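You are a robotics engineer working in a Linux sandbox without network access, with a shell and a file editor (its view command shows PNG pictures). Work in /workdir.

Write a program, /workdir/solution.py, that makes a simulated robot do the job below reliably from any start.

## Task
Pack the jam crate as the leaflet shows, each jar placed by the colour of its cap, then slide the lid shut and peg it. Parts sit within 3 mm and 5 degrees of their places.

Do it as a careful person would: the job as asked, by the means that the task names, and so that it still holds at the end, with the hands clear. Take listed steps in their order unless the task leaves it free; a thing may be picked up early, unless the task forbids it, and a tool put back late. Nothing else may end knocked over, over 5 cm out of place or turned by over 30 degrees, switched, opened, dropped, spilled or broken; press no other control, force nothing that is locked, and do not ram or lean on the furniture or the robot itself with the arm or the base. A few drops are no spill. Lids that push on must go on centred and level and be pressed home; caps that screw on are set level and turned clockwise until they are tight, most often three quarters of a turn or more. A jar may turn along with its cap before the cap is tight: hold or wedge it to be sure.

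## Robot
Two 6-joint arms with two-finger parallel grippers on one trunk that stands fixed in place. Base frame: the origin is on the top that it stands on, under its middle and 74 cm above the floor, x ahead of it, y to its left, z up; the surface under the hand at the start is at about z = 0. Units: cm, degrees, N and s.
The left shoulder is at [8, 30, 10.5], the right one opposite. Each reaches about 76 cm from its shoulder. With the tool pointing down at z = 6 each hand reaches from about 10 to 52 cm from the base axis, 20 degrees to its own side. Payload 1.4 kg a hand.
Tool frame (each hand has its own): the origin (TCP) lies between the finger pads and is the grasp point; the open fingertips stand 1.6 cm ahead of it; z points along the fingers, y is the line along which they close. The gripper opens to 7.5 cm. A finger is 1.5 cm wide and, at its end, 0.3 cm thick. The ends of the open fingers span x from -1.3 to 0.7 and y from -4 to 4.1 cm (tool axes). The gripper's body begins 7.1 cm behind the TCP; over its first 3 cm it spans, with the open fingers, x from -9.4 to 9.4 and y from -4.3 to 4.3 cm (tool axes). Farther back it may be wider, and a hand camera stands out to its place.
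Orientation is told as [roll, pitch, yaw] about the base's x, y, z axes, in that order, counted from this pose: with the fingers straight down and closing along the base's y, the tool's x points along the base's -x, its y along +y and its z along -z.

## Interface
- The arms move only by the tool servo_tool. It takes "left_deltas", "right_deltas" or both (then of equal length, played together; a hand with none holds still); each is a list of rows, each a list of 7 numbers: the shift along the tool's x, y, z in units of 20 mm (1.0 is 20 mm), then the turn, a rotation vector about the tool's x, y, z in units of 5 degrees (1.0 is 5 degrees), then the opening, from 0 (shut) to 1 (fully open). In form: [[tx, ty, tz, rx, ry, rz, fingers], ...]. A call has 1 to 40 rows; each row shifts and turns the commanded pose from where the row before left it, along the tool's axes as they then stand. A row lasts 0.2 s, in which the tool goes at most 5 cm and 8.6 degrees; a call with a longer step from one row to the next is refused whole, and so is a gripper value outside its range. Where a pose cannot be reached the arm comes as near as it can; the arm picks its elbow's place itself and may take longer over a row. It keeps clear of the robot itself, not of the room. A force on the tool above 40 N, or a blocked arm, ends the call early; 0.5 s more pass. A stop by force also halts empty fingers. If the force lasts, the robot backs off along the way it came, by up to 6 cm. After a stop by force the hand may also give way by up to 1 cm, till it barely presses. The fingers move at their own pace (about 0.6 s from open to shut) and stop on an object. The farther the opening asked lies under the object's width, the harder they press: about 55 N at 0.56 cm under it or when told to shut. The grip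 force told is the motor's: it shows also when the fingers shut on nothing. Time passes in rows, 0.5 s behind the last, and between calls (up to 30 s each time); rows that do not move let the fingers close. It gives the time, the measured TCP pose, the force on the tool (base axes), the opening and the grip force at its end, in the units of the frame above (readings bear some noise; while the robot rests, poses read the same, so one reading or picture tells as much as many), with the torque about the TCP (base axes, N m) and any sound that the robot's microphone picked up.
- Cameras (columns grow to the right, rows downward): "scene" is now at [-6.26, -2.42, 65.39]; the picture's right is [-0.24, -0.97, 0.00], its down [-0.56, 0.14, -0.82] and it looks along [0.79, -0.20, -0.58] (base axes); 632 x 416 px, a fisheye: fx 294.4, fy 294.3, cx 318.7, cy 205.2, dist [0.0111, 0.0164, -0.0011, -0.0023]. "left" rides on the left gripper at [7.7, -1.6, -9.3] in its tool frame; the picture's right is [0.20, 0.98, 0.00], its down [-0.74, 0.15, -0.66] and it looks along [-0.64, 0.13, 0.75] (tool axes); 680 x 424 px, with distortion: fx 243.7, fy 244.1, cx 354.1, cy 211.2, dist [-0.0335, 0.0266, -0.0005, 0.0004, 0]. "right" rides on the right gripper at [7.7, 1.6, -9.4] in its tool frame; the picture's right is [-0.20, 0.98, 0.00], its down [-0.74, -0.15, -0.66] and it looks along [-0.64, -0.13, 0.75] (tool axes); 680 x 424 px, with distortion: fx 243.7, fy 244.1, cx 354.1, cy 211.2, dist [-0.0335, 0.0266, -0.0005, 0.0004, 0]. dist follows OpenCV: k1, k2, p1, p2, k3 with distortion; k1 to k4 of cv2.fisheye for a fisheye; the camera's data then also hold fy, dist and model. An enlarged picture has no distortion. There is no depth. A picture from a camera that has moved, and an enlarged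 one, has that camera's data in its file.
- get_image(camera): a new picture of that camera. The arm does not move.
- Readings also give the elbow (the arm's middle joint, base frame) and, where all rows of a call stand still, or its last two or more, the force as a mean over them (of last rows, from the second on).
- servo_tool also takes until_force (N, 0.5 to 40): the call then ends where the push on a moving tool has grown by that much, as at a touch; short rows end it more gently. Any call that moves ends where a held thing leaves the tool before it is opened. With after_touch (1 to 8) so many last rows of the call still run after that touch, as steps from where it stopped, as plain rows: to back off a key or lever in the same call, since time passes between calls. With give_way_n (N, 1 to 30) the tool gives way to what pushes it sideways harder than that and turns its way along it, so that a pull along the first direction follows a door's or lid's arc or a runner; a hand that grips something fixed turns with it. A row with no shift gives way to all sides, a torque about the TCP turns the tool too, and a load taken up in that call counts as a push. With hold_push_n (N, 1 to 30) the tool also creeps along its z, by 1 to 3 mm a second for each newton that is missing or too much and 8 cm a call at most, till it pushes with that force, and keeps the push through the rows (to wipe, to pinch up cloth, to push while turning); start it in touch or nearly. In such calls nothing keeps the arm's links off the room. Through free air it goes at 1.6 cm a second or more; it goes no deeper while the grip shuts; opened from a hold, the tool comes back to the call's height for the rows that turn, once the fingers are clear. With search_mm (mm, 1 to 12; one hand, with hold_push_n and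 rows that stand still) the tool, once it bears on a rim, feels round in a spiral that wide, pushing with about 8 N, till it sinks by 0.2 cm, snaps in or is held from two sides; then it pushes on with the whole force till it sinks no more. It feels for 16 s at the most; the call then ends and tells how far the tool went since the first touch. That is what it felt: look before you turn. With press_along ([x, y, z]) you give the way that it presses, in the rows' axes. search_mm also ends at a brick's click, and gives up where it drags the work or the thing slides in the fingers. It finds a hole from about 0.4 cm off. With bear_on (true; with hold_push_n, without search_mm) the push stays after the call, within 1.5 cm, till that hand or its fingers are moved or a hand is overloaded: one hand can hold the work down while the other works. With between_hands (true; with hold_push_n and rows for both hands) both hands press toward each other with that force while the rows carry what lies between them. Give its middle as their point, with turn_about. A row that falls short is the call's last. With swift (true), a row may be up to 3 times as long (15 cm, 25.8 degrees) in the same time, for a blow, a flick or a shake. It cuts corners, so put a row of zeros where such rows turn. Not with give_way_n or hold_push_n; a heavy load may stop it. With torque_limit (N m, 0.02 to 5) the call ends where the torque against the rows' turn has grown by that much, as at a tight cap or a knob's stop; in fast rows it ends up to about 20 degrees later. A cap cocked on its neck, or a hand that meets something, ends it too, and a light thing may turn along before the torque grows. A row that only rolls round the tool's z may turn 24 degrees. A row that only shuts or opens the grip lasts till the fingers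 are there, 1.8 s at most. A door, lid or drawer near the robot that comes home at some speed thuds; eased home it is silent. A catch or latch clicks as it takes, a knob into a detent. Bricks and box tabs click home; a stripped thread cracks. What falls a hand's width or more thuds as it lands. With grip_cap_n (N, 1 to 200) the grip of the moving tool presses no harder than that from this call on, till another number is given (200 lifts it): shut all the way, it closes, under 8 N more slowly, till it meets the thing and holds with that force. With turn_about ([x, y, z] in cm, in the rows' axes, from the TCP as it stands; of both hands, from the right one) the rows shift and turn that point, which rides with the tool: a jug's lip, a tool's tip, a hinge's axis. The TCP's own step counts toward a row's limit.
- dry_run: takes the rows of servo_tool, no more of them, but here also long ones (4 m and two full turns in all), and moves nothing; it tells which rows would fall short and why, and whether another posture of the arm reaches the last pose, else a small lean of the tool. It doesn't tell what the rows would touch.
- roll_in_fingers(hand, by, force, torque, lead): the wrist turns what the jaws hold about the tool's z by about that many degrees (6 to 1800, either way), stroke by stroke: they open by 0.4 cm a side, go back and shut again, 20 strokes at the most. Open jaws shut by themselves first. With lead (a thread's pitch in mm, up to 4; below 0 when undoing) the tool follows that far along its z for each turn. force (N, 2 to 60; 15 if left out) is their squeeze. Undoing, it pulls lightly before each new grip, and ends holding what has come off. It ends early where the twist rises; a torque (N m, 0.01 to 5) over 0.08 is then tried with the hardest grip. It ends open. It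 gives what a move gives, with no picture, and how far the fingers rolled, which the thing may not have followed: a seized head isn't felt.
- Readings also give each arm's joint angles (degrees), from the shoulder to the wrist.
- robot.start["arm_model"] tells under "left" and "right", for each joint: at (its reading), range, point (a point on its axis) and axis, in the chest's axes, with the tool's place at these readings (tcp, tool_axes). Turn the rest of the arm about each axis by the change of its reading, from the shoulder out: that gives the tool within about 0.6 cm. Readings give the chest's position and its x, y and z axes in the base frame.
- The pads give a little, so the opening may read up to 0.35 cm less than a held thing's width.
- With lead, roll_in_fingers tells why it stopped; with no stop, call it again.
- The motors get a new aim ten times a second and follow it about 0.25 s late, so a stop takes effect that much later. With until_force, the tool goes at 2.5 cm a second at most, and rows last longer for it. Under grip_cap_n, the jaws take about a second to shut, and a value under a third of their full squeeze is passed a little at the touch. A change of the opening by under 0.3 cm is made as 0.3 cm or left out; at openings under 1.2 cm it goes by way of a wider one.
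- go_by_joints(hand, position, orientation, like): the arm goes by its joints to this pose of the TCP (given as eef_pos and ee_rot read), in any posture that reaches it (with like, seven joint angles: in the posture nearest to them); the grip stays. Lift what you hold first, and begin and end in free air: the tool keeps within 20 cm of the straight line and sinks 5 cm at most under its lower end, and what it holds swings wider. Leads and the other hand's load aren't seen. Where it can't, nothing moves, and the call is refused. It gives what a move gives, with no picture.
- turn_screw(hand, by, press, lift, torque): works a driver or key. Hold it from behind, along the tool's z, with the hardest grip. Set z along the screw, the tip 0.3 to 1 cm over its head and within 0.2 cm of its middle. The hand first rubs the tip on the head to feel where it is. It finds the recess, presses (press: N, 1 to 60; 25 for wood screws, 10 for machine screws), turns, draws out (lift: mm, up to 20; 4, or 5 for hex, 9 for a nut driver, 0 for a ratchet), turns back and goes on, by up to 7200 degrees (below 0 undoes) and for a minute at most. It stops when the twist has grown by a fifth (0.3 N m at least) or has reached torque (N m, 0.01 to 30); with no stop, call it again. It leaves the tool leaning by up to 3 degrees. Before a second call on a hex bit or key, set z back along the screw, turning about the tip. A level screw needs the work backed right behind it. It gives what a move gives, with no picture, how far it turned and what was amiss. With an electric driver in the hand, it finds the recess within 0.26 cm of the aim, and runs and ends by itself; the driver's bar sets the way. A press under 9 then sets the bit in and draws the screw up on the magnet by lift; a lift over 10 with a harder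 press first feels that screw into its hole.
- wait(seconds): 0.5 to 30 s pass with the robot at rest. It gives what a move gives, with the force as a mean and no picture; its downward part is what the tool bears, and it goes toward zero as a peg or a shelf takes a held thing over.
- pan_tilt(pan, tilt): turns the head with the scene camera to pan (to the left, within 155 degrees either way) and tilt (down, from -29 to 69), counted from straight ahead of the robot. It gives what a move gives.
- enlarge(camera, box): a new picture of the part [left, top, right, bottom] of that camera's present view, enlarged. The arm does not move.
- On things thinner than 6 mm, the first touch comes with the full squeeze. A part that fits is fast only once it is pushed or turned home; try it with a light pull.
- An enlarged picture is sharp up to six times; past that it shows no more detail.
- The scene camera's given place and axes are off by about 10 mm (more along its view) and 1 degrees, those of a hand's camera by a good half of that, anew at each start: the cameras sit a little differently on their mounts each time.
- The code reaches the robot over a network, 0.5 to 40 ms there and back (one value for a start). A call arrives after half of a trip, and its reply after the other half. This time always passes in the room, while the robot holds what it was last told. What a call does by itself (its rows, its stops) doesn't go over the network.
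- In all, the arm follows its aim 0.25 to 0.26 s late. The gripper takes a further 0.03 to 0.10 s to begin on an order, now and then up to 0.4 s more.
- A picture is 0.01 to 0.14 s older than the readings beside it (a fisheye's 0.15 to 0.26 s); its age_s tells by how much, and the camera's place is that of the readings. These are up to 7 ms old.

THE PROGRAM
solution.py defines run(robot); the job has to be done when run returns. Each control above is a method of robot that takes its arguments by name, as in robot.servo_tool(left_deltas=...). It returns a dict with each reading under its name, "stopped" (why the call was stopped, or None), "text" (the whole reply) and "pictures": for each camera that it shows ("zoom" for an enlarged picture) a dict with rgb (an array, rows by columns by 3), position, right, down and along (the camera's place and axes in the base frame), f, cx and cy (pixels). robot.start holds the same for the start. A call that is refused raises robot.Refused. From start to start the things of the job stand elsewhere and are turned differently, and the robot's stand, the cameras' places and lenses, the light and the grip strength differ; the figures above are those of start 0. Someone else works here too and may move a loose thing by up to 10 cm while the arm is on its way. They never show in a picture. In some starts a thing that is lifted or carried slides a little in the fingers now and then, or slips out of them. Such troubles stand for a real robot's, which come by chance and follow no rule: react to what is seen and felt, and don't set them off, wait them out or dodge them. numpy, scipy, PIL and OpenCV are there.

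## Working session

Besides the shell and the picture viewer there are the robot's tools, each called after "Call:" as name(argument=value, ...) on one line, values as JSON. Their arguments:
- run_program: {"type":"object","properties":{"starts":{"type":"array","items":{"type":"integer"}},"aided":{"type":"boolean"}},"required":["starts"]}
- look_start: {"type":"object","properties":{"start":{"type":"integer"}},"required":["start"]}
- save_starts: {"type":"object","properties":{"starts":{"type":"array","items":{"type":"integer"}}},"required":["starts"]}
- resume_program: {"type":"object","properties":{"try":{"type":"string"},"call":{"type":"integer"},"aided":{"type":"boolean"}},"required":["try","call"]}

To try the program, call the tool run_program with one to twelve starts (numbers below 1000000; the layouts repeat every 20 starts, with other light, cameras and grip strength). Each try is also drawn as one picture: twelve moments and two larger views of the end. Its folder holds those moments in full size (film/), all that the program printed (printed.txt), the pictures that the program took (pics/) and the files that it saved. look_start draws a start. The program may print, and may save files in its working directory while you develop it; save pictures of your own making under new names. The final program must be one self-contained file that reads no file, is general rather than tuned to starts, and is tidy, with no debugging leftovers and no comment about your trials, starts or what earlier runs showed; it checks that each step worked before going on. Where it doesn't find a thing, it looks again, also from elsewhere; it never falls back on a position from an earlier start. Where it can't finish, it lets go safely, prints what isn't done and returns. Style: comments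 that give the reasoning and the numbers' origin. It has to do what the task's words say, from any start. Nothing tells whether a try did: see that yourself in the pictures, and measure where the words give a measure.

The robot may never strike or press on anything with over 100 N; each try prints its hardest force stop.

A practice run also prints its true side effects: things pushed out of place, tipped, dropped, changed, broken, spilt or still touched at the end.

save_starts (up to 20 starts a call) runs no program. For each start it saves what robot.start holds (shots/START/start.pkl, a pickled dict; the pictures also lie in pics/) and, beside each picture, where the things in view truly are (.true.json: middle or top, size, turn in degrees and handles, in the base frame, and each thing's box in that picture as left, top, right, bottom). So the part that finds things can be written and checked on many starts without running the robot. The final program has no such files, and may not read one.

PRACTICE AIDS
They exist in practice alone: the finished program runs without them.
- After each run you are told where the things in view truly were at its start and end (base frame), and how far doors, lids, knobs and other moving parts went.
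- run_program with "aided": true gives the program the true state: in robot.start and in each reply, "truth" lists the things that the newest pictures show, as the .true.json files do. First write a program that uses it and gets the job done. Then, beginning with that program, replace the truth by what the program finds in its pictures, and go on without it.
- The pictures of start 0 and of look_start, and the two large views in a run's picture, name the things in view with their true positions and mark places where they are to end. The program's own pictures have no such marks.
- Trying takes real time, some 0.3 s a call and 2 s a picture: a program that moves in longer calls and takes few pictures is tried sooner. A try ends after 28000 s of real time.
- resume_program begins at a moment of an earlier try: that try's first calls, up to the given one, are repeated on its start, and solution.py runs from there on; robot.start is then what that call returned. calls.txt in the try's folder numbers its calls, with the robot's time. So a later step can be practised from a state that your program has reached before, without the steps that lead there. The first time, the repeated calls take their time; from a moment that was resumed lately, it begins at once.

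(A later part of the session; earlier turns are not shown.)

```bash
cd /workdir && cat src/j_run.py
```

```text
    # ------------------------------------------------------------ the whole job

    def change_to(self, arm):
        """Only one arm at a time is over the table. A look at the crate tells how its readings are off."""
        if self.working is not arm:
            self.park(self.left if arm is self.right else self.right)
            self.working = arm
            if arm.held is None:
                self.view_crate(arm)

    def fit_part(self, part):
        """Take a part from wherever it is, or is held, to its place."""
        if part.waiting:
            self.grasp(part)
            if not self.entered(part):
                self.lift(part)
        self.change_to(part.arm)
        if not self.entered(part):
            self.bring(part)
            {"divider": self.start_divider, "jar": self.start_jar, "lid": self.start_lid, "peg": self.start_peg}[part.kind](part)
        if part is self.lid:
            self.slide_shut(part)
        else:
            if part in self.jars:
                self.line_up(part, (0, 0, 0.7, 0, 0, 0), 0.1)
            self.seat(part)
        self.let_go(part)

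    def inspect(self, parts):
        """Measure fitted parts afresh from the head, to about 0.5 mm; neighbours and fingers may have pushed them."""
        self.park(self.right)
        self.park(self.left)
        for part in parts:
            part.put(self.crate, part.place, PLAY[part.kind])
        crate_seen, *seen = self.oversee(self.crate, *parts)
        if not crate_seen:
            raise Lost("the crate is not where it should be")
        for part in [part for part, there in zip(parts, seen) if there is False]:
            part.fitted, part.rest = False, None
            raise Lost(f"the {part.name} is not in its place")

    def pack(self):
        """Do whatever is left, in the leaflet's order. A step ends when its parts sit within 0.7 of what is allowed."""
        self.survey()
        if self.lid.parent is not self.crate:
            self.bring_crate()
        while self.steps:
            parts = self.steps[0]
            for part in parts:
                if not part.fitted:
                    self.fit_part(part)
            self.inspect(parts)
            worst = max(parts, key=lambda part: self.misfit(part) * (part.resets < 3))
            if self.misfit(worst) > 0.7 and worst.resets < 3:
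                worst.fitted, worst.resets = False, worst.resets + 1
            else:
                self.steps.pop(0)

    def recover(self):
        """Get both hands into free air after some trouble; a part that is still gripped is kept."""
        for arm in (self.right, self.left):
            part = arm.held
            if part is not None and part.gripped:
                if part is self.lid and self.lid_depth() > -1 and self.height(part) < 1:
                    arm.go(self.tool_for(part, self.lid_offset(-2.0)), pace=0.6, learn=False)
                if part.pose()[2, 3] < CLEAR_Z - 3:
                    arm.go(pose((0, 0, CLEAR_Z - 2 - part.pose()[2, 3])) @ arm.pose(), pace=0.6, learn=False)
                arm.go(self.lifted(part, part.pose(), arm.pose()), load=part.weight)
                part.loosen(part.slide)
                if self.match(part, arm.camera, arm.look()):
                    continue
                self.put_back(part)
            elif part is not None:
                arm.held, part.parent, part.rest = None, None, None
            if self.crate.parent is arm:
                self.set_crate_down()
            if arm.opening == 0:
                arm.set_gap(arm.gap + 0.8)
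            if arm.pose()[2, 3] < 14:
                self.withdraw(arm)
            # What was learnt about this arm may rest on a thing that had been moved.
            self.belief.fade(arm.parts, 0.0, arm.ERRORS)

    def give_up(self):
        """Set down what is held and take both hands clear."""
        self.recover()
        for arm in (self.right, self.left):
            if arm.held is not None:
                self.put_back(arm.held)
            self.park(arm)

    def undone(self):
        return [part.name for part in self.parts
                if not part.fitted or not part.known or self.misfit(part) > 1]


def run(robot):
    """Work on after any trouble, till four in a row have brought no further part into its place."""
    job = Job(robot)
    troubles, best = 0, 0
    while job.steps and troubles < 4:
        try:
            if troubles:
                job.recover()
            job.pack()
        except (Trouble, robot.Refused) as trouble:
            print("Trouble:", trouble)
            fitted = sum(part.fitted for part in job.parts)
            troubles, best = (1, fitted) if fitted > best else (troubles + 1, best)
    if job.steps:
        try:
            job.give_up()
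        except (Trouble, robot.Refused) as trouble:
            print("Trouble:", trouble)
    undone = job.undone()
    print("Not done: " + ", ".join(undone) if undone else "The crate is packed, shut and pegged.")
```

```bash
cd /workdir && cat src/a_geom.py src/b_vision.py
```

```text
from itertools import product

import cv2
import numpy as np
from scipy.spatial import ConvexHull
from scipy.spatial.transform import Rotation

# ---------------------------------------------------------------- poses
# A pose is a 4 x 4 matrix; lengths are in cm and angles in degrees throughout.


def pose(position=(0, 0, 0), rotation=None):
    T = np.eye(4)
    T[:3, 3] = position
    if rotation is not None:
        T[:3, :3] = rotation
    return T


def turn(vector):
    """The rotation matrix of a rotation vector."""
    return cv2.Rodrigues(np.radians(np.asarray(vector, float)))[0]


def turn_of(rotation):
    return np.degrees(Rotation.from_matrix(rotation[:3, :3]).as_rotvec())


def nudge(six):
    """The pose of a shift (first three numbers) and a rotation vector (last three)."""
    return pose(six[:3], turn(six[3:6]))


def six_of(T):
    return np.r_[T[:3, 3], turn_of(T)]


def flat(x, y, z=0.0, yaw=0.0):
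    return pose((x, y, z), turn((0, 0, yaw)))


def inverse(T):
    return pose(-T[:3, :3].T @ T[:3, 3], T[:3, :3].T)


def carry(T, points):
    return np.asarray(points, float) @ T[:3, :3].T + T[:3, 3]


def yaw_of(T):
    return float(np.degrees(np.arctan2(T[1, 0], T[0, 0])))


def wrap(angle, period=360.0):
    return (angle + period / 2) % period - period / 2


def length(vector):
    return float(np.linalg.norm(vector))


# ---------------------------------------------------------------- pictures and edge fitting


class Picture:
    """One picture with its lens and the camera's pose as the robot tells it."""

    def __init__(self, data):
        self.rgb = np.ascontiguousarray(data["rgb"][:, :, :3])
        axes = np.array([data["right"], data["down"], data["along"]], float).T
        self.told = pose(data["position"], Rotation.from_matrix(axes).as_matrix())
        self.focus = np.array([data["f"], data.get("fy", data["f"])], float)
        self.centre = np.array([data["cx"], data["cy"]], float)
        self.fisheye = data.get("model") == "fisheye"
        self.dist = np.r_[np.array(data.get("dist", []), float), np.zeros(5)][:5]
        self.size = np.array(self.rgb.shape[1::-1])
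        # Logarithms make an edge in the shade count as much as one in the light.
        self.tone = np.log(cv2.GaussianBlur(self.rgb.astype(np.float32), (0, 0), 0.7) + 20.0)
        self.distances = None

    def pixels(self, points):
        """Where points, given in the camera's axes, show."""
        z = np.maximum(points[..., 2], 1e-3)
        x, y = points[..., 0] / z, points[..., 1] / z
        r2 = x * x + y * y
        k = self.dist
        if self.fisheye:
            r = np.sqrt(r2) + 1e-9
            a = np.arctan(r)
            gain = a * (1 + k[0] * a**2 + k[1] * a**4 + k[2] * a**6 + k[3] * a**8) / r
            bent = np.stack([x * gain, y * gain], -1)
        else:
            near = np.minimum(r2, 4.0)
            gain = 1 + k[0] * near + k[1] * near**2 + k[4] * near**3
            bent = np.stack([x * gain + 2 * k[2] * x * y + k[3] * (r2 + 2 * x * x),
                             y * gain + 2 * k[3] * x * y + k[2] * (r2 + 2 * y * y)], -1)
        return bent * self.focus + self.centre

    def rays(self, pixels):
        lens = np.array([[self.focus[0], 0, self.centre[0]], [0, self.focus[1], self.centre[1]], [0, 0, 1]])
        pixels = np.asarray(pixels, float).reshape(-1, 1, 2)
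        if self.fisheye:
            plain = cv2.fisheye.undistortPoints(pixels, lens, self.dist[:4])
        else:
            plain = cv2.undistortPoints(pixels, lens, self.dist)
        return np.c_[plain.reshape(-1, 2), np.ones(len(pixels))]

    def shows(self, pixels, margin=3):
        return np.all((pixels > margin) & (pixels < self.size - 1 - margin), axis=-1)

    def sample(self, pixels, layer=None):
        layer = self.tone if layer is None else layer
        grid = pixels.astype(np.float32).reshape(pixels.shape[0], -1, 2)
        values = cv2.remap(layer, grid, None, cv2.INTER_LINEAR, borderMode=cv2.BORDER_REPLICATE)
        return values.reshape(pixels.shape[:-1] + layer.shape[2:])


def hull(corners):
    """A convex solid as the planes of its faces: rows [normal, offset], below 0 inside."""
    return np.unique(ConvexHull(np.asarray(corners, float)).equations.round(5), axis=0)


class Shape:
    """A rigid thing: lines that show as edges, and convex solids that hide what lies behind them.

    drums are upright cylinders (radius, foot, top) about the z axis, whose flanks show as edges too.
    """

    def __init__(self, lines, solids=(), drums=()):
        self.lines = [np.array(line, float) for line in lines]
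        self.solids = [np.array(corners, float) for corners in solids]
        self.drums = list(drums)
        faces = [hull(corners) for corners in self.solids]
        most = max([len(f) for f in faces], default=1)
        self.faces = np.array([np.resize(f, (most, 4)) for f in faces]).reshape(-1, most, 4)
        self.corners = np.vstack(self.solids)
        self.dots = self.dotted(self.lines)

    @staticmethod
    def dotted(lines):
        """Points 0.4 mm apart along the lines, with their directions and the number of their line."""
        dots = []
        for number, line in enumerate(lines):
            for a, b in zip(line, line[1:]):
                count = max(1, int(length(b - a) / 0.04))
                points = a + np.outer((np.arange(count) + 0.5) / count, b - a)
                dots.append(np.c_[points, np.tile([*(b - a) / length(b - a), number], (count, 1))])
        return np.vstack(dots) if dots else np.zeros((0, 7))

    def flanks(self, eye):
        lines = []
        for radius, foot, top in self.drums:
            if length(eye[:2]) > 1.05 * radius:
                for sign in (1, -1):
                    angle = np.arctan2(eye[1], eye[0]) + sign * np.arccos(radius / length(eye[:2]))
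                    lines.append(np.array([(radius * np.cos(angle), radius * np.sin(angle), z) for z in (foot, top)]))
        return self.dotted(lines) + [0, 0, 0, 0, 0, 0, len(self.lines)]

    def hides(self, eye, points, margin):
        """Which points lie behind the solids, grown by margin, as seen from eye."""
        if len(self.faces) == 0 or len(points) == 0:
            return np.zeros(len(points), bool)
        room = margin - self.faces[..., 3] - self.faces[..., :3] @ eye
        rate = np.tensordot(points - eye, self.faces[..., :3], (1, 2)) + 1e-12
        meet = room / rate
        enter, leave = np.where(rate < 0, meet, -np.inf).max(-1), np.where(rate > 0, meet, np.inf).min(-1)
        return ((enter < leave) & (enter < 1) & (leave > 0)).any(1)

    def samples(self, picture, T, spacing, screens=()):
        """Points about spacing px apart on the edges that show, with their directions and line numbers.

        screens are other things that may stand in front, as (shape, pose in the camera, margin).
        """
        eye = inverse(T)[:3, 3]
        dots = np.vstack([self.dots, self.flanks(eye)])
        seen = carry(T, dots[:, :3])
        pixels = picture.pixels(seen)
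        step = np.linalg.norm(np.diff(pixels, axis=0, prepend=pixels[:1]), axis=1)
        step[np.diff(dots[:, 6], prepend=-1) != 0] = 0
        cell = np.cumsum(np.minimum(step, spacing)) // spacing
        keep = (np.diff(cell, prepend=0) > 0) & (seen[:, 2] > 1.5) & picture.shows(pixels)
        keep[keep] = ~self.hides(eye, dots[keep, :3], -0.02)
        for shape, S, margin in screens:
            back = inverse(S)
            keep[keep] = ~shape.hides(back[:3, 3], carry(back, seen[keep]), margin)
        return dots[keep, :3], dots[keep, 3:6], dots[keep, 6].astype(int)


def outline(picture, T, points, directions):
    """The pixels of edge points and the edges' unit normals there."""
    pixels = picture.pixels(carry(T, points))
    along = picture.pixels(carry(T, points + 0.02 * directions)) - pixels
    along /= np.linalg.norm(along, axis=-1, keepdims=True) + 1e-9
    return pixels, np.stack([-along[..., 1], along[..., 0]], -1)


def crossings(picture, pixels, normals, reach):
    """The edges met within reach px along each normal: their offsets and strengths (0 where none)."""
    steps = np.arange(-np.ceil(reach) - 2, np.ceil(reach) + 2.1, 0.5)
    along = np.stack([normals[:, 1], -normals[:, 0]], -1)
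    line = pixels[:, None] + steps[None, :, None] * normals[:, None]
    # Five lines side by side average out the grain and weaken edges that run another way.
    profile = sum(picture.sample(line + side * along[:, None]) for side in (-3, -1.5, 0, 1.5, 3)) / 5
    slope = np.sqrt(((profile[:, 2:] - profile[:, :-2]) ** 2).mean(-1))
    before, here, after = slope[:, :-2], slope[:, 1:-1], slope[:, 2:]
    peak = (here > before) & (here >= after) & (here > FAINT_EDGE) & picture.shows(line[:, 2:-2], 1)
    offsets = steps[2:-2] + 0.25 * (before - after) / np.minimum(before - 2 * here + after, -1e-9) * peak
    return offsets, here * peak


FAINT_EDGE = 0.012  # change of log brightness per px: about twice the cameras' grain after averaging
CLEAR_EDGE = 0.05


class Sight:
    """One shape in one picture; place(x) gives its pose in the camera for the unknowns x."""

    def __init__(self, picture, shape, place, screens=None, spacing=5.0):
        self.picture, self.shape, self.place, self.spacing = picture, shape, place, spacing
        self.screens = screens or (lambda x: ())

    def samples(self, x, spacing=None):
        return self.shape.samples(self.picture, self.place(x), spacing or self.spacing, self.screens(x))


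def refine(sights, x, spread, reaches=(8, 5, 3, 2), mean=None):
    """Pull the shapes' edges onto the pictures' edges. spread is the covariance of x about mean.

    Returns x, its covariance, and for each sight the share of its edge points that found an edge
    and how many there were.
    """
    x = np.array(x, float)
    mean = np.zeros(len(x)) if mean is None else mean
    prior = np.linalg.inv(spread)
    stiffness, support = prior, []
    for reach in reaches:
        found, support = [], []
        for sight in sights:
            points, directions, number = sight.samples(x)
            if len(points) == 0:
                support.append((0.0, 0))
                continue
            pixels, normals = outline(sight.picture, sight.place(x), points, directions)
            slopes = np.stack([((sight.picture.pixels(carry(sight.place(x + 1e-3 * e), points)) - pixels)
                                * normals).sum(1) / 1e-3 for e in np.eye(len(x))], 1)
            offsets, strengths = crossings(sight.picture, pixels, normals, reach)
            # The points of one edge share its error (bevel, shadow), so long edges are weighted down.
            weight = 1 / np.sqrt(1 + np.bincount(number)[number] / 4)
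            found.append((slopes, offsets, np.minimum(strengths / CLEAR_EDGE, 1.5), weight))
            support.append(len(found) - 1)
        move = np.zeros(len(x))
        hits = []
        for width in (0.6 * reach, 0.45 * reach, 0.35 * reach, 0.35 * reach):
            stiffness, pull, hits = prior.copy(), prior @ (mean - x), []
            for slopes, offsets, strengths, weight in found:
                off = offsets - (slopes @ move)[:, None]
                liking = strengths * np.exp(-0.5 * (off / width) ** 2)
                best = liking.argmax(1)
                rows = np.arange(len(best))
                trust = weight * np.minimum(liking[rows, best], 1) / max(0.5, 0.5 * width) ** 2
                stiffness += slopes.T @ (slopes * trust[:, None])
                pull += slopes.T @ (trust * offsets[rows, best])
                hits.append((float(np.minimum(2 * liking[rows, best], 1).mean()), len(best)))
            move = np.linalg.solve(stiffness, pull)
        x += move
        support = [s if isinstance(s, tuple) else hits[s] for s in support]
    return x, np.linalg.inv(stiffness), support


def edge_distances(picture):
    """For each of 12 edge directions, how many px it is to the nearest such edge."""
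    if picture.distances is None:
        dx = cv2.Sobel(picture.tone, cv2.CV_32F, 1, 0, scale=1 / 8)
        dy = cv2.Sobel(picture.tone, cv2.CV_32F, 0, 1, scale=1 / 8)
        strongest = (dx * dx + dy * dy).argmax(-1)[..., None]
        dx, dy = (cv2.GaussianBlur(np.take_along_axis(d, strongest, -1)[..., 0], (0, 0), 0.7) for d in (dx, dy))
        lines = cv2.Canny((dx * 2000).astype(np.int16), (dy * 2000).astype(np.int16),
                          2000 * 1.3 * FAINT_EDGE, 2000 * 2.5 * FAINT_EDGE, L2gradient=True) > 0
        angle = np.degrees(np.arctan2(dy, dx))
        picture.distances = np.stack([
            cv2.distanceTransform((~(lines & (np.abs(wrap(angle - 15 * k, 180)) < 14))).astype(np.uint8),
                                  cv2.DIST_L2, 3) for k in range(12)])
    return picture.distances


def nearness(picture, points, normals, width):
    """How well edge points (camera axes, guesses by points) lie on edges of their direction, from 0 to 1."""
    way = np.round(np.degrees(np.arctan2(normals[:, 1], normals[:, 0])) / 15).astype(int) % 12
    pixels = picture.pixels(points)
    at = np.clip(pixels + 0.5, 0, picture.size - 1).astype(int)
    near = 1 / (1 + (edge_distances(picture)[way, at[..., 1], at[..., 0]] / width) ** 2)
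    return np.where(picture.shows(pixels), near, 0.3).mean(-1)


def search(sight, spread, tries=3000, keep=5, mean=None, seed=0):
    """Find a shape whose place is known only roughly: sift random guesses, then refine the best few."""
    random = np.random.default_rng(seed)
    mean = np.zeros(len(spread)) if mean is None else mean
    root = np.linalg.cholesky(spread)
    picture = sight.picture
    points, directions, _ = sight.samples(mean, 6)
    if len(points) < 8:
        return mean, spread, (0.0, 0)
    thin = slice(None, None, 1 + len(points) // 130)
    points, directions = points[thin], directions[thin]
    # The pose is linear enough in the unknowns to shift the points by their slopes.
    middle = carry(sight.place(mean), points)
    slopes = np.stack([(carry(sight.place(mean + 1e-2 * e), points) - middle) / 1e-2 for e in root.T])
    _, normals = outline(picture, sight.place(mean), points, directions)
    base = picture.pixels(middle)
    wobble = np.sqrt(sum((((picture.pixels(middle + 0.1 * s) - base) * normals).sum(1) / 0.1) ** 2 for s in slopes))
    wobble = max(float(np.median(wobble)), 2.0)

    def scores(guesses, width):
        return nearness(picture, middle + np.tensordot(guesses, slopes, 1), normals, width) - 0.002 * (guesses**2).sum(1)

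    guesses = 1.2 * random.standard_normal((tries, len(mean)))
    width = max(wobble / 3, 2.0)
    guesses = guesses[np.argsort(-scores(guesses, width))[:60]]
    for stride in (0.5, 0.4, 0.3, 0.22, 0.16, 0.12, 0.09, 0.06, 0.04):
        width = max(0.6 * stride * wobble, 1.5)
        offspring = guesses[:, None] + stride * random.standard_normal((len(guesses), 40, len(mean))) * \
            random.uniform(0.2, 1, (len(guesses), 40, 1))
        offspring[:, 0] = guesses
        marks = scores(offspring.reshape(-1, len(mean)), width).reshape(len(guesses), -1)
        guesses = offspring[np.arange(len(guesses)), marks.argmax(1)]
        guesses = guesses[np.argsort(-marks.max(1))[:max(keep, int(0.78 * len(guesses)))]]
    results = []
    for guess in [np.zeros(len(mean)), *guesses[:keep]]:
        x, covariance, (support,) = refine([sight], mean + root @ guess, spread, (7, 5, 3, 2), mean)
        oddness = (x - mean) @ np.linalg.solve(spread, x - mean)
        results.append((support[0] * min(1, support[1] / (0.7 * len(points) * thin.step)) - 0.002 * oddness,
                        x, covariance, support))
    return max(results, key=lambda result: result[0])[1:]
```

```bash
cd /workdir && cat src/c_kin.py src/d_shapes.py src/e_belief.py
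```

```text
# ---------------------------------------------------------------- arm geometry

DOWN = np.diag([-1.0, 1.0, -1.0])  # the tool's axes when it points straight down


def tool_pose(position, heading=0.0, lean=0.0):
    """The tool pointing down, turned by heading, its fingers swung forward (away from its camera) by lean."""
    return pose(position, turn((0, 0, heading)) @ turn((0, -lean, 0)) @ DOWN)


class Chain:
    """One arm's joints, from robot.start["arm_model"]."""

    def __init__(self, start, side):
        model = start["arm_model"][side]
        self.real = [i for i, axis in enumerate(model["axis"]) if length(axis) > 0.5]
        chest = pose(start["chest position"], np.array(start["chest axes"], float).T)
        self.rest = np.array(model["at"], float)[self.real]
        self.limits = np.array(model["range"], float)[self.real]
        self.points = carry(chest, np.array(model["point"])[self.real])
        axes = np.array(model["axis"], float)[self.real] @ chest[:3, :3].T
        self.axes = axes / np.linalg.norm(axes, axis=1, keepdims=True)
        self.tool = chest @ pose(model["tcp"], Rotation.from_matrix(np.array(model["tool_axes"]).T).as_matrix())
        self.foot = self.points[0, :2]

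    def forward(self, angles):
        """The tool's pose, and each joint's axis and a point on it."""
        T, axes, points = np.eye(4), [], []
        for axis, point, change in zip(self.axes, self.points, angles - self.rest):
            axes.append(T[:3, :3] @ axis)
            points.append(carry(T, point))
            rotation = turn(axis * change)
            T = T @ pose(point - rotation @ point, rotation)
        return T @ self.tool, np.array(axes), np.array(points)

    def levers(self, angles, point):
        """Each joint's lever, in units of 10 cm, for a weight at this point of the tool."""
        T, axes, points = self.forward(angles)
        reach = carry(T, point) - points
        return (axes[:, 1] * reach[:, 0] - axes[:, 0] * reach[:, 1]) / 10

    def solve(self, T, guess=None):
        """Joint angles for a pose, or None. A turn of one degree counts like 0.3 cm."""
        angles = (self.rest if guess is None else guess).copy()
        for _ in range(80):
            now, axes, points = self.forward(angles)
            miss = np.r_[T[:3, 3] - now[:3, 3], 0.3 * turn_of(T @ inverse(now))]
            if length(miss) < 1e-3:
                return angles
            slopes = np.vstack([np.radians(np.cross(axes, now[:3, 3] - points).T), 0.3 * axes.T])
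            step = np.linalg.solve(slopes.T @ slopes + 1e-5 * np.eye(6), slopes.T @ miss)
            angles += step * min(1, 20 / np.abs(step).max())
        return None

    def seed(self, T):
        """A first guess at the joint angles for a pose with the tool about down."""
        bearing = self.bearing(T[:3, 3])
        heading = np.degrees(np.arctan2(T[1, 1], T[0, 1])) - 90
        mirror = np.sign(self.axes[0, 2])
        return np.array([mirror * bearing, *self.rest[1:5], mirror * wrap(bearing - heading)])

    def room(self, angles):
        """Degrees left to the nearest joint limit."""
        return float(np.minimum(angles - self.limits[:, 0], self.limits[:, 1] - angles).min())

    def bearing(self, point):
        """The direction from the arm's foot to a point."""
        return float(np.degrees(np.arctan2(point[1] - self.foot[1], point[0] - self.foot[0])))


# ---------------------------------------------------------------- the things' shapes
# The sizes are measured on the parts. Each thing's origin is the middle of its foot.


def block(x0, x1, y0, y1, z0, z1):
    return [(x, y, z) for x in (x0, x1) for y in (y0, y1) for z in (z0, z1)]


def sides(corners):
    return list(zip(corners, corners[1:] + corners[:1]))


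def rectangle(x0, x1, y0, y1, z):
    return [(x0, y0, z), (x1, y0, z), (x1, y1, z), (x0, y1, z)]


def block_edges(x0, x1, y0, y1, z0, z1):
    foot, top = rectangle(x0, x1, y0, y1, z0), rectangle(x0, x1, y0, y1, z1)
    return sides(foot) + sides(top) + list(zip(foot, top))


def ring(radius, z, x=0.0, count=32):
    return [(x + radius * np.cos(a), radius * np.sin(a), z) for a in np.linspace(0, 2 * np.pi, count + 1)]


def drum(radius, foot, top):
    return ring(radius, foot, count=12) + ring(radius, top, count=12)


# The crate's +x end is the open one: its wall stops at the sill, under the lips that form the lid's groove.
CRATE_X, CRATE_Y, RIM = 10.5, 7.05, 8.97
INNER_X, INNER_Y, FLOOR = 9.1, 6.06, 0.6
SILL, LIP = 7.83, 8.45
GUIDE_TOP = 5.0
PEG_X = 9.8
CELL_X, CELL_Y, NOTCH_X = 6.1, 3.05, 3.05
DIVIDER_TALL, DIVIDER_THICK = 5.2, 0.3
LID_X, LID_Y, LID_THICK, LID_HOLE_X = 9.75, 6.4, 0.5, 9.05
HANDLE = (0.33, 5.27, -0.76, 0.76, LID_THICK, 2.25)
JAR_RADIUS, JAR_TALL, CAP_RADIUS, CAP_FOOT = 2.7, 6.8, 2.5, 5.6
PEG_TALL, PEG_RADIUS, HEAD_RADIUS, HEAD_FOOT = 3.7, 0.4, 0.8, 1.95
TRAY_FLOOR = 0.4


def crate_shape():
    X, Y, x, y = CRATE_X, CRATE_Y, INNER_X, INNER_Y
    lines = sides(rectangle(-X, X, -Y, Y, 0)) + sides(rectangle(-x, x, -y, y, FLOOR)) + [ring(0.45, SILL, PEG_X)]
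    lines += [((-X, -Y, RIM), (-X, Y, RIM)), ((-x, -y, RIM), (-x, y, RIM)),
              ((X, -y, SILL), (X, y, SILL)), ((x, -y, SILL), (x, y, SILL))]
    for s in (1, -1):
        lines += [((-X, s * Y, RIM), (X, s * Y, RIM)), ((-x, s * y, RIM), (X, s * y, RIM)),
                  ((X, s * y, RIM), (X, s * Y, RIM)), ((-x, s * y, LIP), (X, s * y, LIP)),
                  ((-x, s * y, SILL), (x, s * y, SILL))]
        lines += [((end * X, s * Y, 0), (end * X, s * Y, RIM)) for end in (1, -1)]
        lines += [((end * x, s * y, FLOOR), (end * x, s * y, SILL)) for end in (1, -1)]
    return Shape(lines, [block(-X, X, -Y, Y, 0, FLOOR), block(-X, X, y, Y, 0, RIM), block(-X, X, -Y, -y, 0, RIM),
                         block(-X, -x, -Y, Y, 0, RIM), block(x, X, -Y, Y, 0, SILL)])


def divider_shape(half, cuts, cut_foot, cut_top):
    """A plate in the x-z plane with cuts 0.4 wide, whose mouths flare to 1.0."""
    t, tall, lines = DIVIDER_THICK / 2, DIVIDER_TALL, []
    for y in (t, -t):
        for z in (0, tall):
            open_here = cuts if z in (cut_foot, cut_top) else ()
            stops = [0.35 - half] + [x + s for x in open_here for s in (-0.5, 0.5)] + [half - 0.35]
            lines += [((a, y, z), (b, y, z)) for a, b in zip(stops[::2], stops[1::2])]
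        lines += [((x, y, 0.35), (x, y, tall - 0.35)) for x in (half, -half)]
        lines += [((x + s, y, cut_foot + 0.3), (x + s, y, cut_top - 0.3)) for x in cuts for s in (0.16, -0.16)]
    return Shape(lines, [block(-half, half, -t, t, 0, tall)])


def lid_shape():
    """The nose, at -x, is narrowed by 0.4 a side over 0.8."""
    def edge(z):
        return [(LID_X, LID_Y, z), (0.8 - LID_X, LID_Y, z), (-LID_X, LID_Y - 0.4, z),
                (-LID_X, 0.4 - LID_Y, z), (0.8 - LID_X, -LID_Y, z), (LID_X, -LID_Y, z)]
    return Shape(sides(edge(0)) + sides(edge(LID_THICK)) + block_edges(*HANDLE) + [ring(0.45, LID_THICK, LID_HOLE_X)],
                 [edge(0) + edge(LID_THICK), block(*HANDLE)])


def jar_shape():
    """Its edges are rounded, and they show about 0.3 mm wider than they are."""
    glass, cap, top = JAR_RADIUS + 0.03, CAP_RADIUS + 0.02, JAR_TALL - 0.16
    return Shape([ring(cap, top), ring(2.1, JAR_TALL), ring(cap, CAP_FOOT + 0.04), ring(glass, 0.35)],
                 [drum(glass, 0.05, 4.8), drum(cap, 4.8, top)], [(glass, 0.35, 4.6), (cap, CAP_FOOT, top)])


def peg_shape():
    shaft, head = (PEG_RADIUS, 0, HEAD_FOOT), (HEAD_RADIUS, HEAD_FOOT, PEG_TALL - 0.33)
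    return Shape([ring(HEAD_RADIUS, head[2]), ring(0.5, PEG_TALL), ring(HEAD_RADIUS, HEAD_FOOT), ring(PEG_RADIUS, 0)],
                 [drum(*shaft), drum(*head) + ring(0.5, PEG_TALL, count=12)], [shaft, head])


def finger_shape(gap):
    """Both fingers in the tool's frame: wedges, straight on the camera's side and flaring on the far one."""
    lines, solids = [], [block(-9.4, 2.0, -7, 7, -14, -7.1)]
    for s in (1, -1):
        far = [(x, s * (gap / 2 + 0.045 * (1.6 - z)), z)
               for x, z in ((-0.36, 1.6), (-1.49, 0.6), (-2.55, -0.6), (-3.77, -2.1), (-4.95, -3.5))]
        near = [(0.7 + 0.008 * (1.6 - z), s * (gap / 2 + thick), z)
                for thick, z in ((0.276, 1.6), (0.457, 0.6), (0.648, -0.6), (0.896, -1.5), (1.312, -2.5), (1.8, -3.7))]
        tip = (0.7, s * gap / 2, 1.6)
        lines += list(zip(far, far[1:])) + list(zip(near, near[1:])) + [(tip, far[0]), (tip, near[0])]
        root = [(x, s * (gap / 2 + y), -7.1) for x in (0.8, -8.5) for y in (0.2, 3.2)]
        for part in (near[:4] + far[:4], near[3:] + far[3:] + root):
            solids.append(part + [(x, s * gap / 2, z) for x, _, z in part if x > 0] +
                          [(x, y + 0.25 * s, z) for x, y, z in part if x < 0])
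    return Shape(lines, solids)


def limb_shape(joints, radius):
    """An arm, roughly, as far as it hides things: a bar from each of these points to the next."""
    cube = np.array(block(*[-radius, radius] * 3)) * 0.7
    ball = np.vstack([cube, np.eye(3) * radius, -np.eye(3) * radius])
    return Shape([], [np.vstack([a + ball, b + ball]) for a, b in zip(joints, joints[1:])])


def tray_shape(x, y, tall):
    """The straight parts of a tray's rim; its corners are rounded over 2 cm."""
    lines = []
    z = tall - 0.1
    for inset in (0, 0.4):
        lines += [((2 - x, s * (y - inset), z), (x - 2, s * (y - inset), z)) for s in (1, -1)]
        lines += [((s * (x - inset), 2 - y, z), (s * (x - inset), y - 2, z)) for s in (1, -1)]
    return Shape(lines, [block(-x, x, -y, y, 0, TRAY_FLOOR), block(-x, x, y - 0.4, y, 0, tall - 0.1),
                         block(-x, x, -y, 0.4 - y, 0, tall - 0.1), block(x - 0.4, x, -y, y, 0, tall - 0.1),
                         block(-x, 0.4 - x, -y, y, 0, tall - 0.1)])


def joined(pieces):
    """One shape from (shape, pose) pairs."""
    return Shape([carry(T, line) for shape, T in pieces for line in shape.lines],
                 [carry(T, solid) for shape, T in pieces for solid in shape.solids])


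# ---------------------------------------------------------------- what the robot believes


def scatter(sigmas, pivot):
    """The covariance of a small shift and a small turn about a pivot."""
    lever = np.eye(6)
    lever[:3, 3:] = np.radians(np.cross(pivot, np.eye(3))).T
    return (lever * np.square(sigmas)) @ lever.T


class Belief:
    """One Kalman filter over all small errors: those of the cameras, of the arms and of the things' poses.

    The readings are some degrees off, so every picture also serves to calibrate the arm that took it.
    """

    def __init__(self):
        self.x, self.spread = np.zeros(0), np.zeros((0, 0))

    def add(self, sigmas):
        part = len(self.x) + np.arange(len(sigmas))
        self.x, self.spread = np.pad(self.x, (0, len(part))), np.pad(self.spread, (0, len(part)))
        self.fade(part, 0.0, sigmas)
        return part

    def fade(self, part, keep, sigmas):
        """Forget all but the share keep of what is known about these unknowns."""
        self.x[part] *= keep
        self.spread[part] *= keep
        self.spread[:, part] *= keep
        self.spread[part, part] += (1 - keep**2) * np.square(sigmas)

    def slopes(self, function, parts):
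        here = function(self.x)
        slopes = np.zeros((len(here), len(self.x)))
        for i in np.unique(parts):
            x = self.x.copy()
            x[i] += 0.01
            slopes[:, i] = (function(x) - here) / 0.01
        return slopes

    def learn(self, slopes, stiffness, pull):
        """Take in a measurement in information form, which may leave some directions unmeasured."""
        link = self.spread @ slopes.T
        gain = link @ np.linalg.inv(np.eye(len(pull)) + stiffness @ slopes @ link)
        self.x = self.x + gain @ pull
        self.spread = self.spread - gain @ stiffness @ link.T
        self.spread = (self.spread + self.spread.T) / 2

    def assume(self, function, parts, sigmas):
        """Take in that function(x) is zero within sigmas."""
        stiffness = np.diag(1 / np.square(sigmas))
        self.learn(self.slopes(function, parts), stiffness, -stiffness @ function(self.x))


class Frame:
    """A pose that is known up to a small error and rides on a parent (None: on the table)."""

    def __init__(self, belief, parent=None, rest=None, sigmas=(0,) * 6):
        self.belief, self.parent, self.rest = belief, parent, rest
        self.own, self.pivot = belief.add(sigmas), np.zeros(3)

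    @property
    def parts(self):
        return self.own if self.parent is None else np.r_[self.own, self.parent.parts]

    @property
    def known(self):
        return self.rest is not None and getattr(self.parent, "known", True)

    def pose(self, x=None):
        x = self.belief.x if x is None else x
        T = self.rest @ nudge(x[self.own])
        return T if self.parent is None else self.parent.pose(x) @ T

    def seen_from(self, other, x=None):
        return self.pose(x) if other is None else inverse(other.pose(x)) @ self.pose(x)

    def linked(self, other):
        """The pose as seen from the other frame, and how it changes with the unknowns."""
        T = self.seen_from(other)
        back = inverse(T)
        parts = self.parts if other is None else np.r_[self.parts, other.parts]
        return T, self.belief.slopes(lambda x: six_of(back @ self.seen_from(other, x)), parts)

    def put(self, parent, T, sigmas):
        self.parent, self.rest = parent, T
        self.belief.fade(self.own, 0.0, sigmas)

    def loosen(self, sigmas):
        self.belief.spread[np.ix_(self.own, self.own)] += scatter(sigmas, self.pivot)

    def respin(self, angle):
        """Turn the frame of a symmetrical thing about its z."""
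        spin = flat(0, 0, 0, angle)
        self.rebase(self.parent, self.seen_from(self.parent) @ spin,
                    np.kron(np.eye(2), spin[:3, :3].T) @ self.linked(self.parent)[1])

    def hang_on(self, parent):
        """Ride on another parent from now on, with all that is known so far."""
        self.rebase(parent, *self.linked(parent))

    def rebase(self, parent, rest, slopes):
        change = np.eye(len(self.belief.x))
        change[self.own] = slopes
        self.belief.spread = change @ self.belief.spread @ change.T
        self.belief.x[self.own] = 0
        self.parent, self.rest = parent, rest

    def assume(self, other, miss, sigmas):
        """Take in that miss(pose as seen from other) is zero within sigmas."""
        parts = self.parts if other is None else np.r_[self.parts, other.parts]
        self.belief.assume(lambda x: np.array(miss(self.seen_from(other, x)), float), parts, sigmas)


class Thing(Frame):
    """A frame with a shape; roughness tells how many times less exact than usual that shape is."""

    def __init__(self, belief, name, shape, roughness=1.0):
        super().__init__(belief)
        self.name, self.shape, self.roughness = name, shape, roughness


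# Bevels and shading shift the edges that a picture shows by about 0.3 mm, however sharp it is.
FIT_FLOOR = np.diag(np.square([0.03, 0.03, 0.03, 0.12, 0.12, 0.12]))


class Fit:
    """A thing's pose in one picture; accept() hands it to the belief.

    leeway (six sigmas) lets the thing have moved.
    share tells how much of its outline was found, oddness how far that was from what was believed.
    """

    def __init__(self, thing, camera, picture, screens, leeway):
        self.thing, self.leeway = thing, leeway
        T, self.slopes = thing.linked(camera)
        floor = FIT_FLOOR * thing.roughness**2
        self.prior = self.slopes @ thing.belief.spread @ self.slopes.T + scatter(leeway, thing.pivot) + floor
        # An outline that shows half a pixel too wide makes a small thing seem nearer.
        eye = inverse(T)[:3, 3] - thing.shape.corners.mean(0)
        breadth = np.ptp(thing.shape.corners[:, :2], axis=0).max()
        blur = np.r_[eye, 0, 0, 0] * (0.03 + 0.5 * length(eye) / picture.focus[0]) / breadth
        self.floor = floor + np.outer(blur, blur)
        sight = Sight(picture, thing.shape, lambda x: T @ nudge(x), lambda x: screens)
        self.shift, self.spread, (self.share, self.count) = search(sight, self.prior)
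        self.oddness = float(self.shift @ np.linalg.solve(self.prior, self.shift))
        self.pose, self.merit = T @ nudge(self.shift), self.share - 0.004 * self.oddness

    def accept(self):
        self.thing.loosen(self.leeway)
        sharp = np.linalg.inv(self.spread)
        stiffness = sharp - np.linalg.inv(self.prior)
        blunt = np.linalg.inv(np.eye(6) + stiffness @ self.floor)
        self.thing.belief.learn(self.slopes, blunt @ stiffness, blunt @ sharp @ self.shift)
```

```bash
cd /workdir && cat src/f_arm.py src/g_find.py
```

```text
# ---------------------------------------------------------------- moving an arm

FULL_GAP = 7.5


class Trouble(Exception):
    """A step did not work as planned."""


class Arm:
    """One arm. Its poses are true ones, as far as the belief knows the errors of its readings."""

    # The unexplained rest of the arm's error; it is a new one after some 8 cm of travel.
    SLACK = [0.08] * 3 + [0.15] * 3
    # Sigmas of the arm's foot, of its hand, of the joints' zeros and of their bending; they add up to some degrees.
    ERRORS = [0.6] * 3 + [0.5] * 3 + [0.25] * 3 + [0.2] * 3 + [1.7] * 6 + [0.6] * 6 + SLACK

    def __init__(self, robot, belief, side):
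        self.robot, self.belief, self.side = robot, belief, side
        self.chain = Chain(robot.start, side)
        self.parts = belief.add(self.ERRORS)
        self.base, self.tip, self.offsets, self.sag, self.slack = self.parts.reshape(5, 6)
        # Each joint comes to rest at its aim + bias - friction * direction + give * lever of the load.
        # All three are learnt on the way; the load is counted in jars and the lever in units of 10 cm.
        self.lag = np.array([[0, 0.24, 0], [0.1, 0.55, 0.16], [0, 0.52, 0.13], [0.1, 0.38, 1.2], [0, 0.42, 1.1], [0, 0.33, 0]])
        self.lag_spread = np.array([np.diag([0.25, 0.12, 0.3 * give]) ** 2 for give in self.lag[:, 2]])
        self.angles, self.opening, self.held, self.load = None, 1.0, None, 0.0
        self.read(robot.start)
        self.aim, self.aim_known = self.reading, False
        self.mount = inverse(self.reading) @ Picture(robot.start["pictures"][side]).told
        self.camera = Frame(belief, self, self.mount, [0.35, 0.4, 0.75, 0.2, 0.2, 0.3])
        self.fingers = Thing(belief, "fingers", None)
        self.fingers.put(self, np.eye(4), (0,) * 6)

    def read(self, reply):
        side = self.side
        turned = Rotation.from_euler("xyz", reply[side + "_ee_rot"], degrees=True).as_matrix()
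        self.gap = reply[side + "_finger_gap"]
        self.force = np.array(reply[side + "_force"], float)
        reading = pose(reply[side + "_eef_pos"], turned @ DOWN)
        guess = np.array(reply[side + "_joint angles"], float)[self.chain.real]
        if self.angles is not None:
            way = six_of(inverse(self.reading) @ reading)
            self.belief.fade(self.slack, np.exp(-length(way[:3]) / 8 - length(way[3:]) / 30), self.SLACK)
        angles = self.chain.solve(reading, guess)
        self.reading, self.angles = reading, guess if angles is None else angles

    def pose_at(self, angles, x):
        """The true pose at these readings: the joints are off by constants and bend under the hand's weight."""
        bent = self.chain.forward(angles + x[self.offsets] + x[self.sag] * self.chain.levers(angles, (-3, 0, -14)))[0]
        return nudge(x[self.base]) @ bent @ nudge(x[self.tip] + x[self.slack])

    def pose(self, x=None):
        return self.pose_at(self.angles, self.belief.x if x is None else x)

    def angles_for(self, T, guess=None):
        """The readings at which the tool truly has pose T, or None."""
        angles = self.chain.solve(T, self.chain.seed(T) if guess is None else guess)
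        for _ in range(3):
            if angles is None:
                return None
            wanted = self.chain.forward(angles)[0] @ inverse(self.pose_at(angles, self.belief.x)) @ T
            angles = self.chain.solve(wanted, angles)
        return angles

    def room(self, *poses):
        """The least room on the way through these poses, in degrees to a joint limit; below 0 if out of reach.

        The hand and its camera also have to stay clear of the head's pole and of the arm's own foot.
        """
        angles, least = None, 90.0
        for T in poses:
            angles = self.angles_for(T, angles)
            if angles is None or self.chain.room(angles) < 0:
                return -90.0
            told = self.chain.forward(angles)[0]
            *camera, height = carry(told, (8.5, 0, -9.3))
            gap = min(length(camera) - 5, length(camera - self.chain.foot) - 8 + max(0, height - 20),
                      length(told[:2, 3] - self.chain.foot) - 13)
            least = min(least, self.chain.room(angles), 10 * gap)
        return least

    def eased(self, T, pivot=None, radius=0.0):
        """Pose T, tipped outward about pivot as far as the wrist needs it high up, and raised
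        so that nothing within radius of the pivot dips."""
        pivot = T[:3, 3] if pivot is None else pivot
        bearing = np.radians(self.chain.bearing(T[:3, 3]))
        for tilt in range(0, 36, 2):
            tipped = turn(tilt * np.array([np.sin(bearing), -np.cos(bearing), 0]))
            W = pose(pivot + [0, 0, radius * np.sin(np.radians(tilt))], tipped) @ pose(-pivot) @ T
            if self.room(W) > 2.5:
                return W
        raise Trouble(f"the {self.side} arm does not reach {T[:3, 3].round(1)}")

    def limbs(self):
        """The arm from its shoulder to its hand's camera, in the tool's frame."""
        T, _, points = self.chain.forward(self.angles)
        return limb_shape([*carry(inverse(T), points[1:5]), np.array([-4.4, 0, -13]), np.array([6, 0, -13])], 4.6)

    def look(self):
        return Picture(self.robot.get_image(camera=self.side)["pictures"][self.side])

    def play(self, aims):
        """Send the aims as rows. A call that ends early leaves the true aim unknown."""
        for first in range(0, len(aims), 40):
            rows = []
            for T in aims[first:first + 40]:
                step = six_of(inverse(self.aim) @ T)
                rows.append([*map(float, step[:3] / 2), *map(float, step[3:] / 5), self.opening])
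                self.aim = T
            reply = self.robot.servo_tool(**{self.side + "_deltas": rows})
            self.read(reply)
            if reply["stopped"] or "out of reach" in reply["text"]:
                self.aim, self.aim_known = self.reading, False
                raise Trouble(f"the {self.side} arm stopped: {reply['stopped'] or 'out of reach'}")

    def pin_aim(self):
        """In free air: set the aim outright, since rows only add to it."""
        if not self.aim_known:
            turned = Rotation.from_matrix(self.reading[:3, :3] @ DOWN).as_euler("xyz", degrees=True)
            reply = self.robot.go_by_joints(hand=self.side, position=self.reading[:3, 3].tolist(),
                                            orientation=turned.tolist())
            self.aim, self.aim_known = self.reading, True
            self.read(reply)

    def follow(self, path, learn=False, load=None):
        """Pass through rows of joint angles, each joint aimed ahead by its friction and its give.

        A new load is taken up or handed over within the first three rows.
        """
        aims, ways, last = [], np.zeros(6), self.angles
        old, self.load = self.load, self.load if load is None else load
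        for row, angles in enumerate(path):
            # A joint that has under 0.12 degrees to go is better left sticking where it is.
            moves = np.abs(angles - last) > 0.12
            ways, last = np.where(moves, np.sign(angles - last), ways), np.where(moves, angles, last)
            borne = self.load + (old - self.load) * max(0, 1 - (row + 1) / min(3, len(path)))
            causes = np.c_[np.ones(6), -ways, borne * self.chain.levers(angles, (0, 0, 3.5))]
            aimed = np.clip(angles - (self.lag * causes).sum(1), *(self.chain.limits + [0.3, -0.3]).T)
            aims += between(aims[-1] if aims else self.aim, self.chain.forward(aimed)[0], 4.8, 8.3)
        travel = np.abs(path[-1] - self.angles)
        self.play(aims)
        if learn and self.aim_known:
            self.learn_lag(self.angles - aimed, causes, travel)

    def learn_lag(self, lags, causes, travel):
        """A Kalman filter for each joint; its landings scatter by 0.17 degrees."""
        for j, slope in enumerate(causes):
            self.lag_spread[j, 0, 0] += 0.03**2 + (0.004 * min(travel.max(), 30)) ** 2
            miss = lags[j] - slope @ self.lag[j]
            if travel[j] > 0.8 and abs(miss) < 1.5:
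                gain = self.lag_spread[j] @ slope / (slope @ self.lag_spread[j] @ slope + 0.17**2)
                self.lag[j] += gain * miss
                self.lag_spread[j] -= np.outer(gain, slope @ self.lag_spread[j])

    def path_to(self, poses, angles=None):
        path, angles = [], self.angles if angles is None else angles
        for T in poses:
            angles = self.angles_for(T, angles)
            if angles is None or self.chain.room(angles) < -1.0:
                raise Trouble(f"the {self.side} arm does not reach {T[:3, 3].round(1)}")
            path.append(angles)
        return path

    def go(self, *poses, pace=1.5, learn=True, load=None):
        """Move along straight lines, pace cm a row."""
        stops = [self.pose(), *poses]
        way = [T for a, b in zip(stops, stops[1:]) for T in between(a, b, pace, 3 * pace)]
        self.follow(self.path_to(way), learn, load)

    def settle(self, T, tolerance, radius=3.0):
        """Try for a pose till it is met within tolerance; the joints stick and jump by about 1 mm."""
        for _ in range(4):
            miss = six_of(inverse(self.pose()) @ T)
            if length(np.r_[miss[:3], radius * np.radians(miss[3:]) / 2]) < tolerance:
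                return
            self.go(T)

    def swing(self, T, pace=3.0):
        """Move far in free air. Going by the joints stays within their limits, which a straight line may not."""
        self.pin_aim()
        goal = self.angles_for(T)
        if goal is None or self.chain.room(goal) < -1.0:
            raise Trouble(f"the {self.side} arm does not reach {T[:3, 3].round(1)}")
        poses = [self.chain.forward(self.angles + share * (goal - self.angles))[0] for share in np.linspace(0, 1, 6)]
        count = 1 + sum(len(between(a, b, pace / 5, pace / 2.2)) for a, b in zip(poses, poses[1:])) * 3 // 10
        shares = (1 - np.cos(np.linspace(0, np.pi, count + 1)[1:])) / 2
        self.follow([self.angles + share * (goal - self.angles) for share in shares], learn=True)

    def set_gap(self, gap):
        self.opening = float(np.clip(gap / FULL_GAP, 0, 1))
        self.play([self.aim])


def between(A, B, stride, swing):
    """Poses on the straight way from A to B, at most stride cm and swing degrees apart."""
    shift, spin = B[:3, 3] - A[:3, 3], turn_of(inverse(A) @ B)
    count = max(1, int(np.ceil(max(length(shift) / stride, length(spin) / swing))))
    return [pose(A[:3, 3] + shift * k / count, A[:3, :3] @ turn(spin * k / count)) for k in range(1, count + 1)]


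# ---------------------------------------------------------------- finding things


class Lookout:
    """A camera at rest, which gives an overview and enlarged pictures of places on the table."""

    def __init__(self, robot, name, camera):
        self.robot, self.name, self.camera = robot, name, camera
        self.wide = Picture(robot.get_image(camera=name)["pictures"][name])

    def overview(self):
        return self.wide

    def look(self, centre, radius):
        """An enlarged picture of all that stands within radius of a place on the table."""
        around = np.array(ring(radius, 0) + ring(0.8 * radius, RIM)) + [centre[0], centre[1], 0]
        pixels = self.wide.pixels(carry(inverse(self.camera.pose()), around))
        half = np.clip(np.ptp(pixels, axis=0).max(), 30, self.wide.size.min() - 2) / 2
        middle = np.clip((pixels.min(0) + pixels.max(0)) / 2, half, self.wide.size - 1 - half)
        box = [int(v) for v in (*(middle - half), *(middle + half))]
        return Picture(self.robot.enlarge(camera=self.name, box=box)["pictures"]["zoom"])


class Head(Lookout):
    """The head stays turned to the middle of the table, where one fisheye picture covers all of the work."""

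    def __init__(self, robot, belief):
        robot.pan_tilt(pan=0, tilt=58)
        robot.wait(seconds=0.5)
        super().__init__(robot, "scene", Frame(belief))
        self.mount = Frame(belief, None, self.wide.told, [0.8, 0.8, 2.0, 0.8, 0.8, 0.8])
        self.camera.put(self.mount, np.eye(4), (0,) * 6)

    def overview(self):
        return self.look((32, 0), 45)

    def look(self, centre, radius):
        # Each enlargement has a small error of its own, which stands for the lens.
        self.camera.put(self.mount, np.eye(4), [0.03, 0.03, 0.15, 0.06, 0.06, 0.06])
        return super().look(centre, radius)


def sweep(picture, camera, shape, poses, area, count, paint=None):
    """The likeliest places of a shape in an area (x from, to, y from, to), best first.

    poses are its possible ones at the origin. paint is a layer of the picture, from 0 to 1,
    and points of the shape that should fall on it.
    """
    back, found = inverse(camera), []
    # Within a tile of 12 cm the same edges stay in view; an edge counts as met within about a step.
    steps = np.arange(-6, 6.1, 0.6)
    shifts = np.array([(x, y, 0) for x in steps for y in steps])
    slides = (shifts @ back[:3, :3].T)[:, None]
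    middles = [np.linspace(low + 6, high - 6, max(1, int(np.ceil((high - low) / 12))))
               for low, high in (area[:2], area[2:])]
    for x, y, rest in product(*middles, poses):
        T = back @ flat(x, y) @ rest
        points, directions, _ = shape.samples(picture, T, 3)
        if len(points) < 12:
            continue
        thin = slice(None, None, 1 + len(points) // 110)
        _, normals = outline(picture, T, points[thin], directions[thin])
        marks = nearness(picture, carry(T, points[thin]) + slides, normals, 0.5 * picture.focus[0] / T[2, 3])
        if paint is not None:
            marks += 0.4 * picture.sample(picture.pixels(carry(T, paint[1]) + slides), paint[0]).mean(1)
        grid = marks.reshape(len(steps), -1).astype(np.float32)
        peaks = np.flatnonzero((grid == cv2.dilate(grid, np.ones((3, 3)))).ravel())
        found += [(marks[i], pose(shifts[i]) @ flat(x, y) @ rest) for i in peaks[np.argsort(-marks[peaks])[:4]]]
    best = []
    for _, T in sorted(found, key=lambda entry: -entry[0]):
        if all(length(T[:3, 3] - B[:3, 3]) > 1.5 or length(turn_of(inverse(B) @ T)) > 12 for B in best):
            best.append(T)
            if len(best) == count:
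                break
    return best


# The caps' hues in degrees, and the part of a cap that shows its colour.
CAP_HUES = {"red": 4, "orange": 29, "yellow": 47, "green": 121, "blue": 218, "purple": 275}
CAP_DISC = np.array([point for radius in (0.5, 1.2, 1.8) for point in ring(radius, JAR_TALL, count=12)])


def coloured(picture, colour):
    """A layer that is 1 where a pixel is vivid and nearer to this cap's hue than to any other's."""
    hue, vivid, _ = cv2.split(cv2.cvtColor(picture.rgb.astype(np.float32) / 255, cv2.COLOR_RGB2HSV))
    gaps = {name: np.abs(wrap(hue - middle)) for name, middle in CAP_HUES.items()}
    own = gaps[colour] <= np.minimum(np.min(list(gaps.values()), axis=0), 35)
    return (own * np.clip((vivid - 0.25) / 0.2, 0, 1)).astype(np.float32)
```

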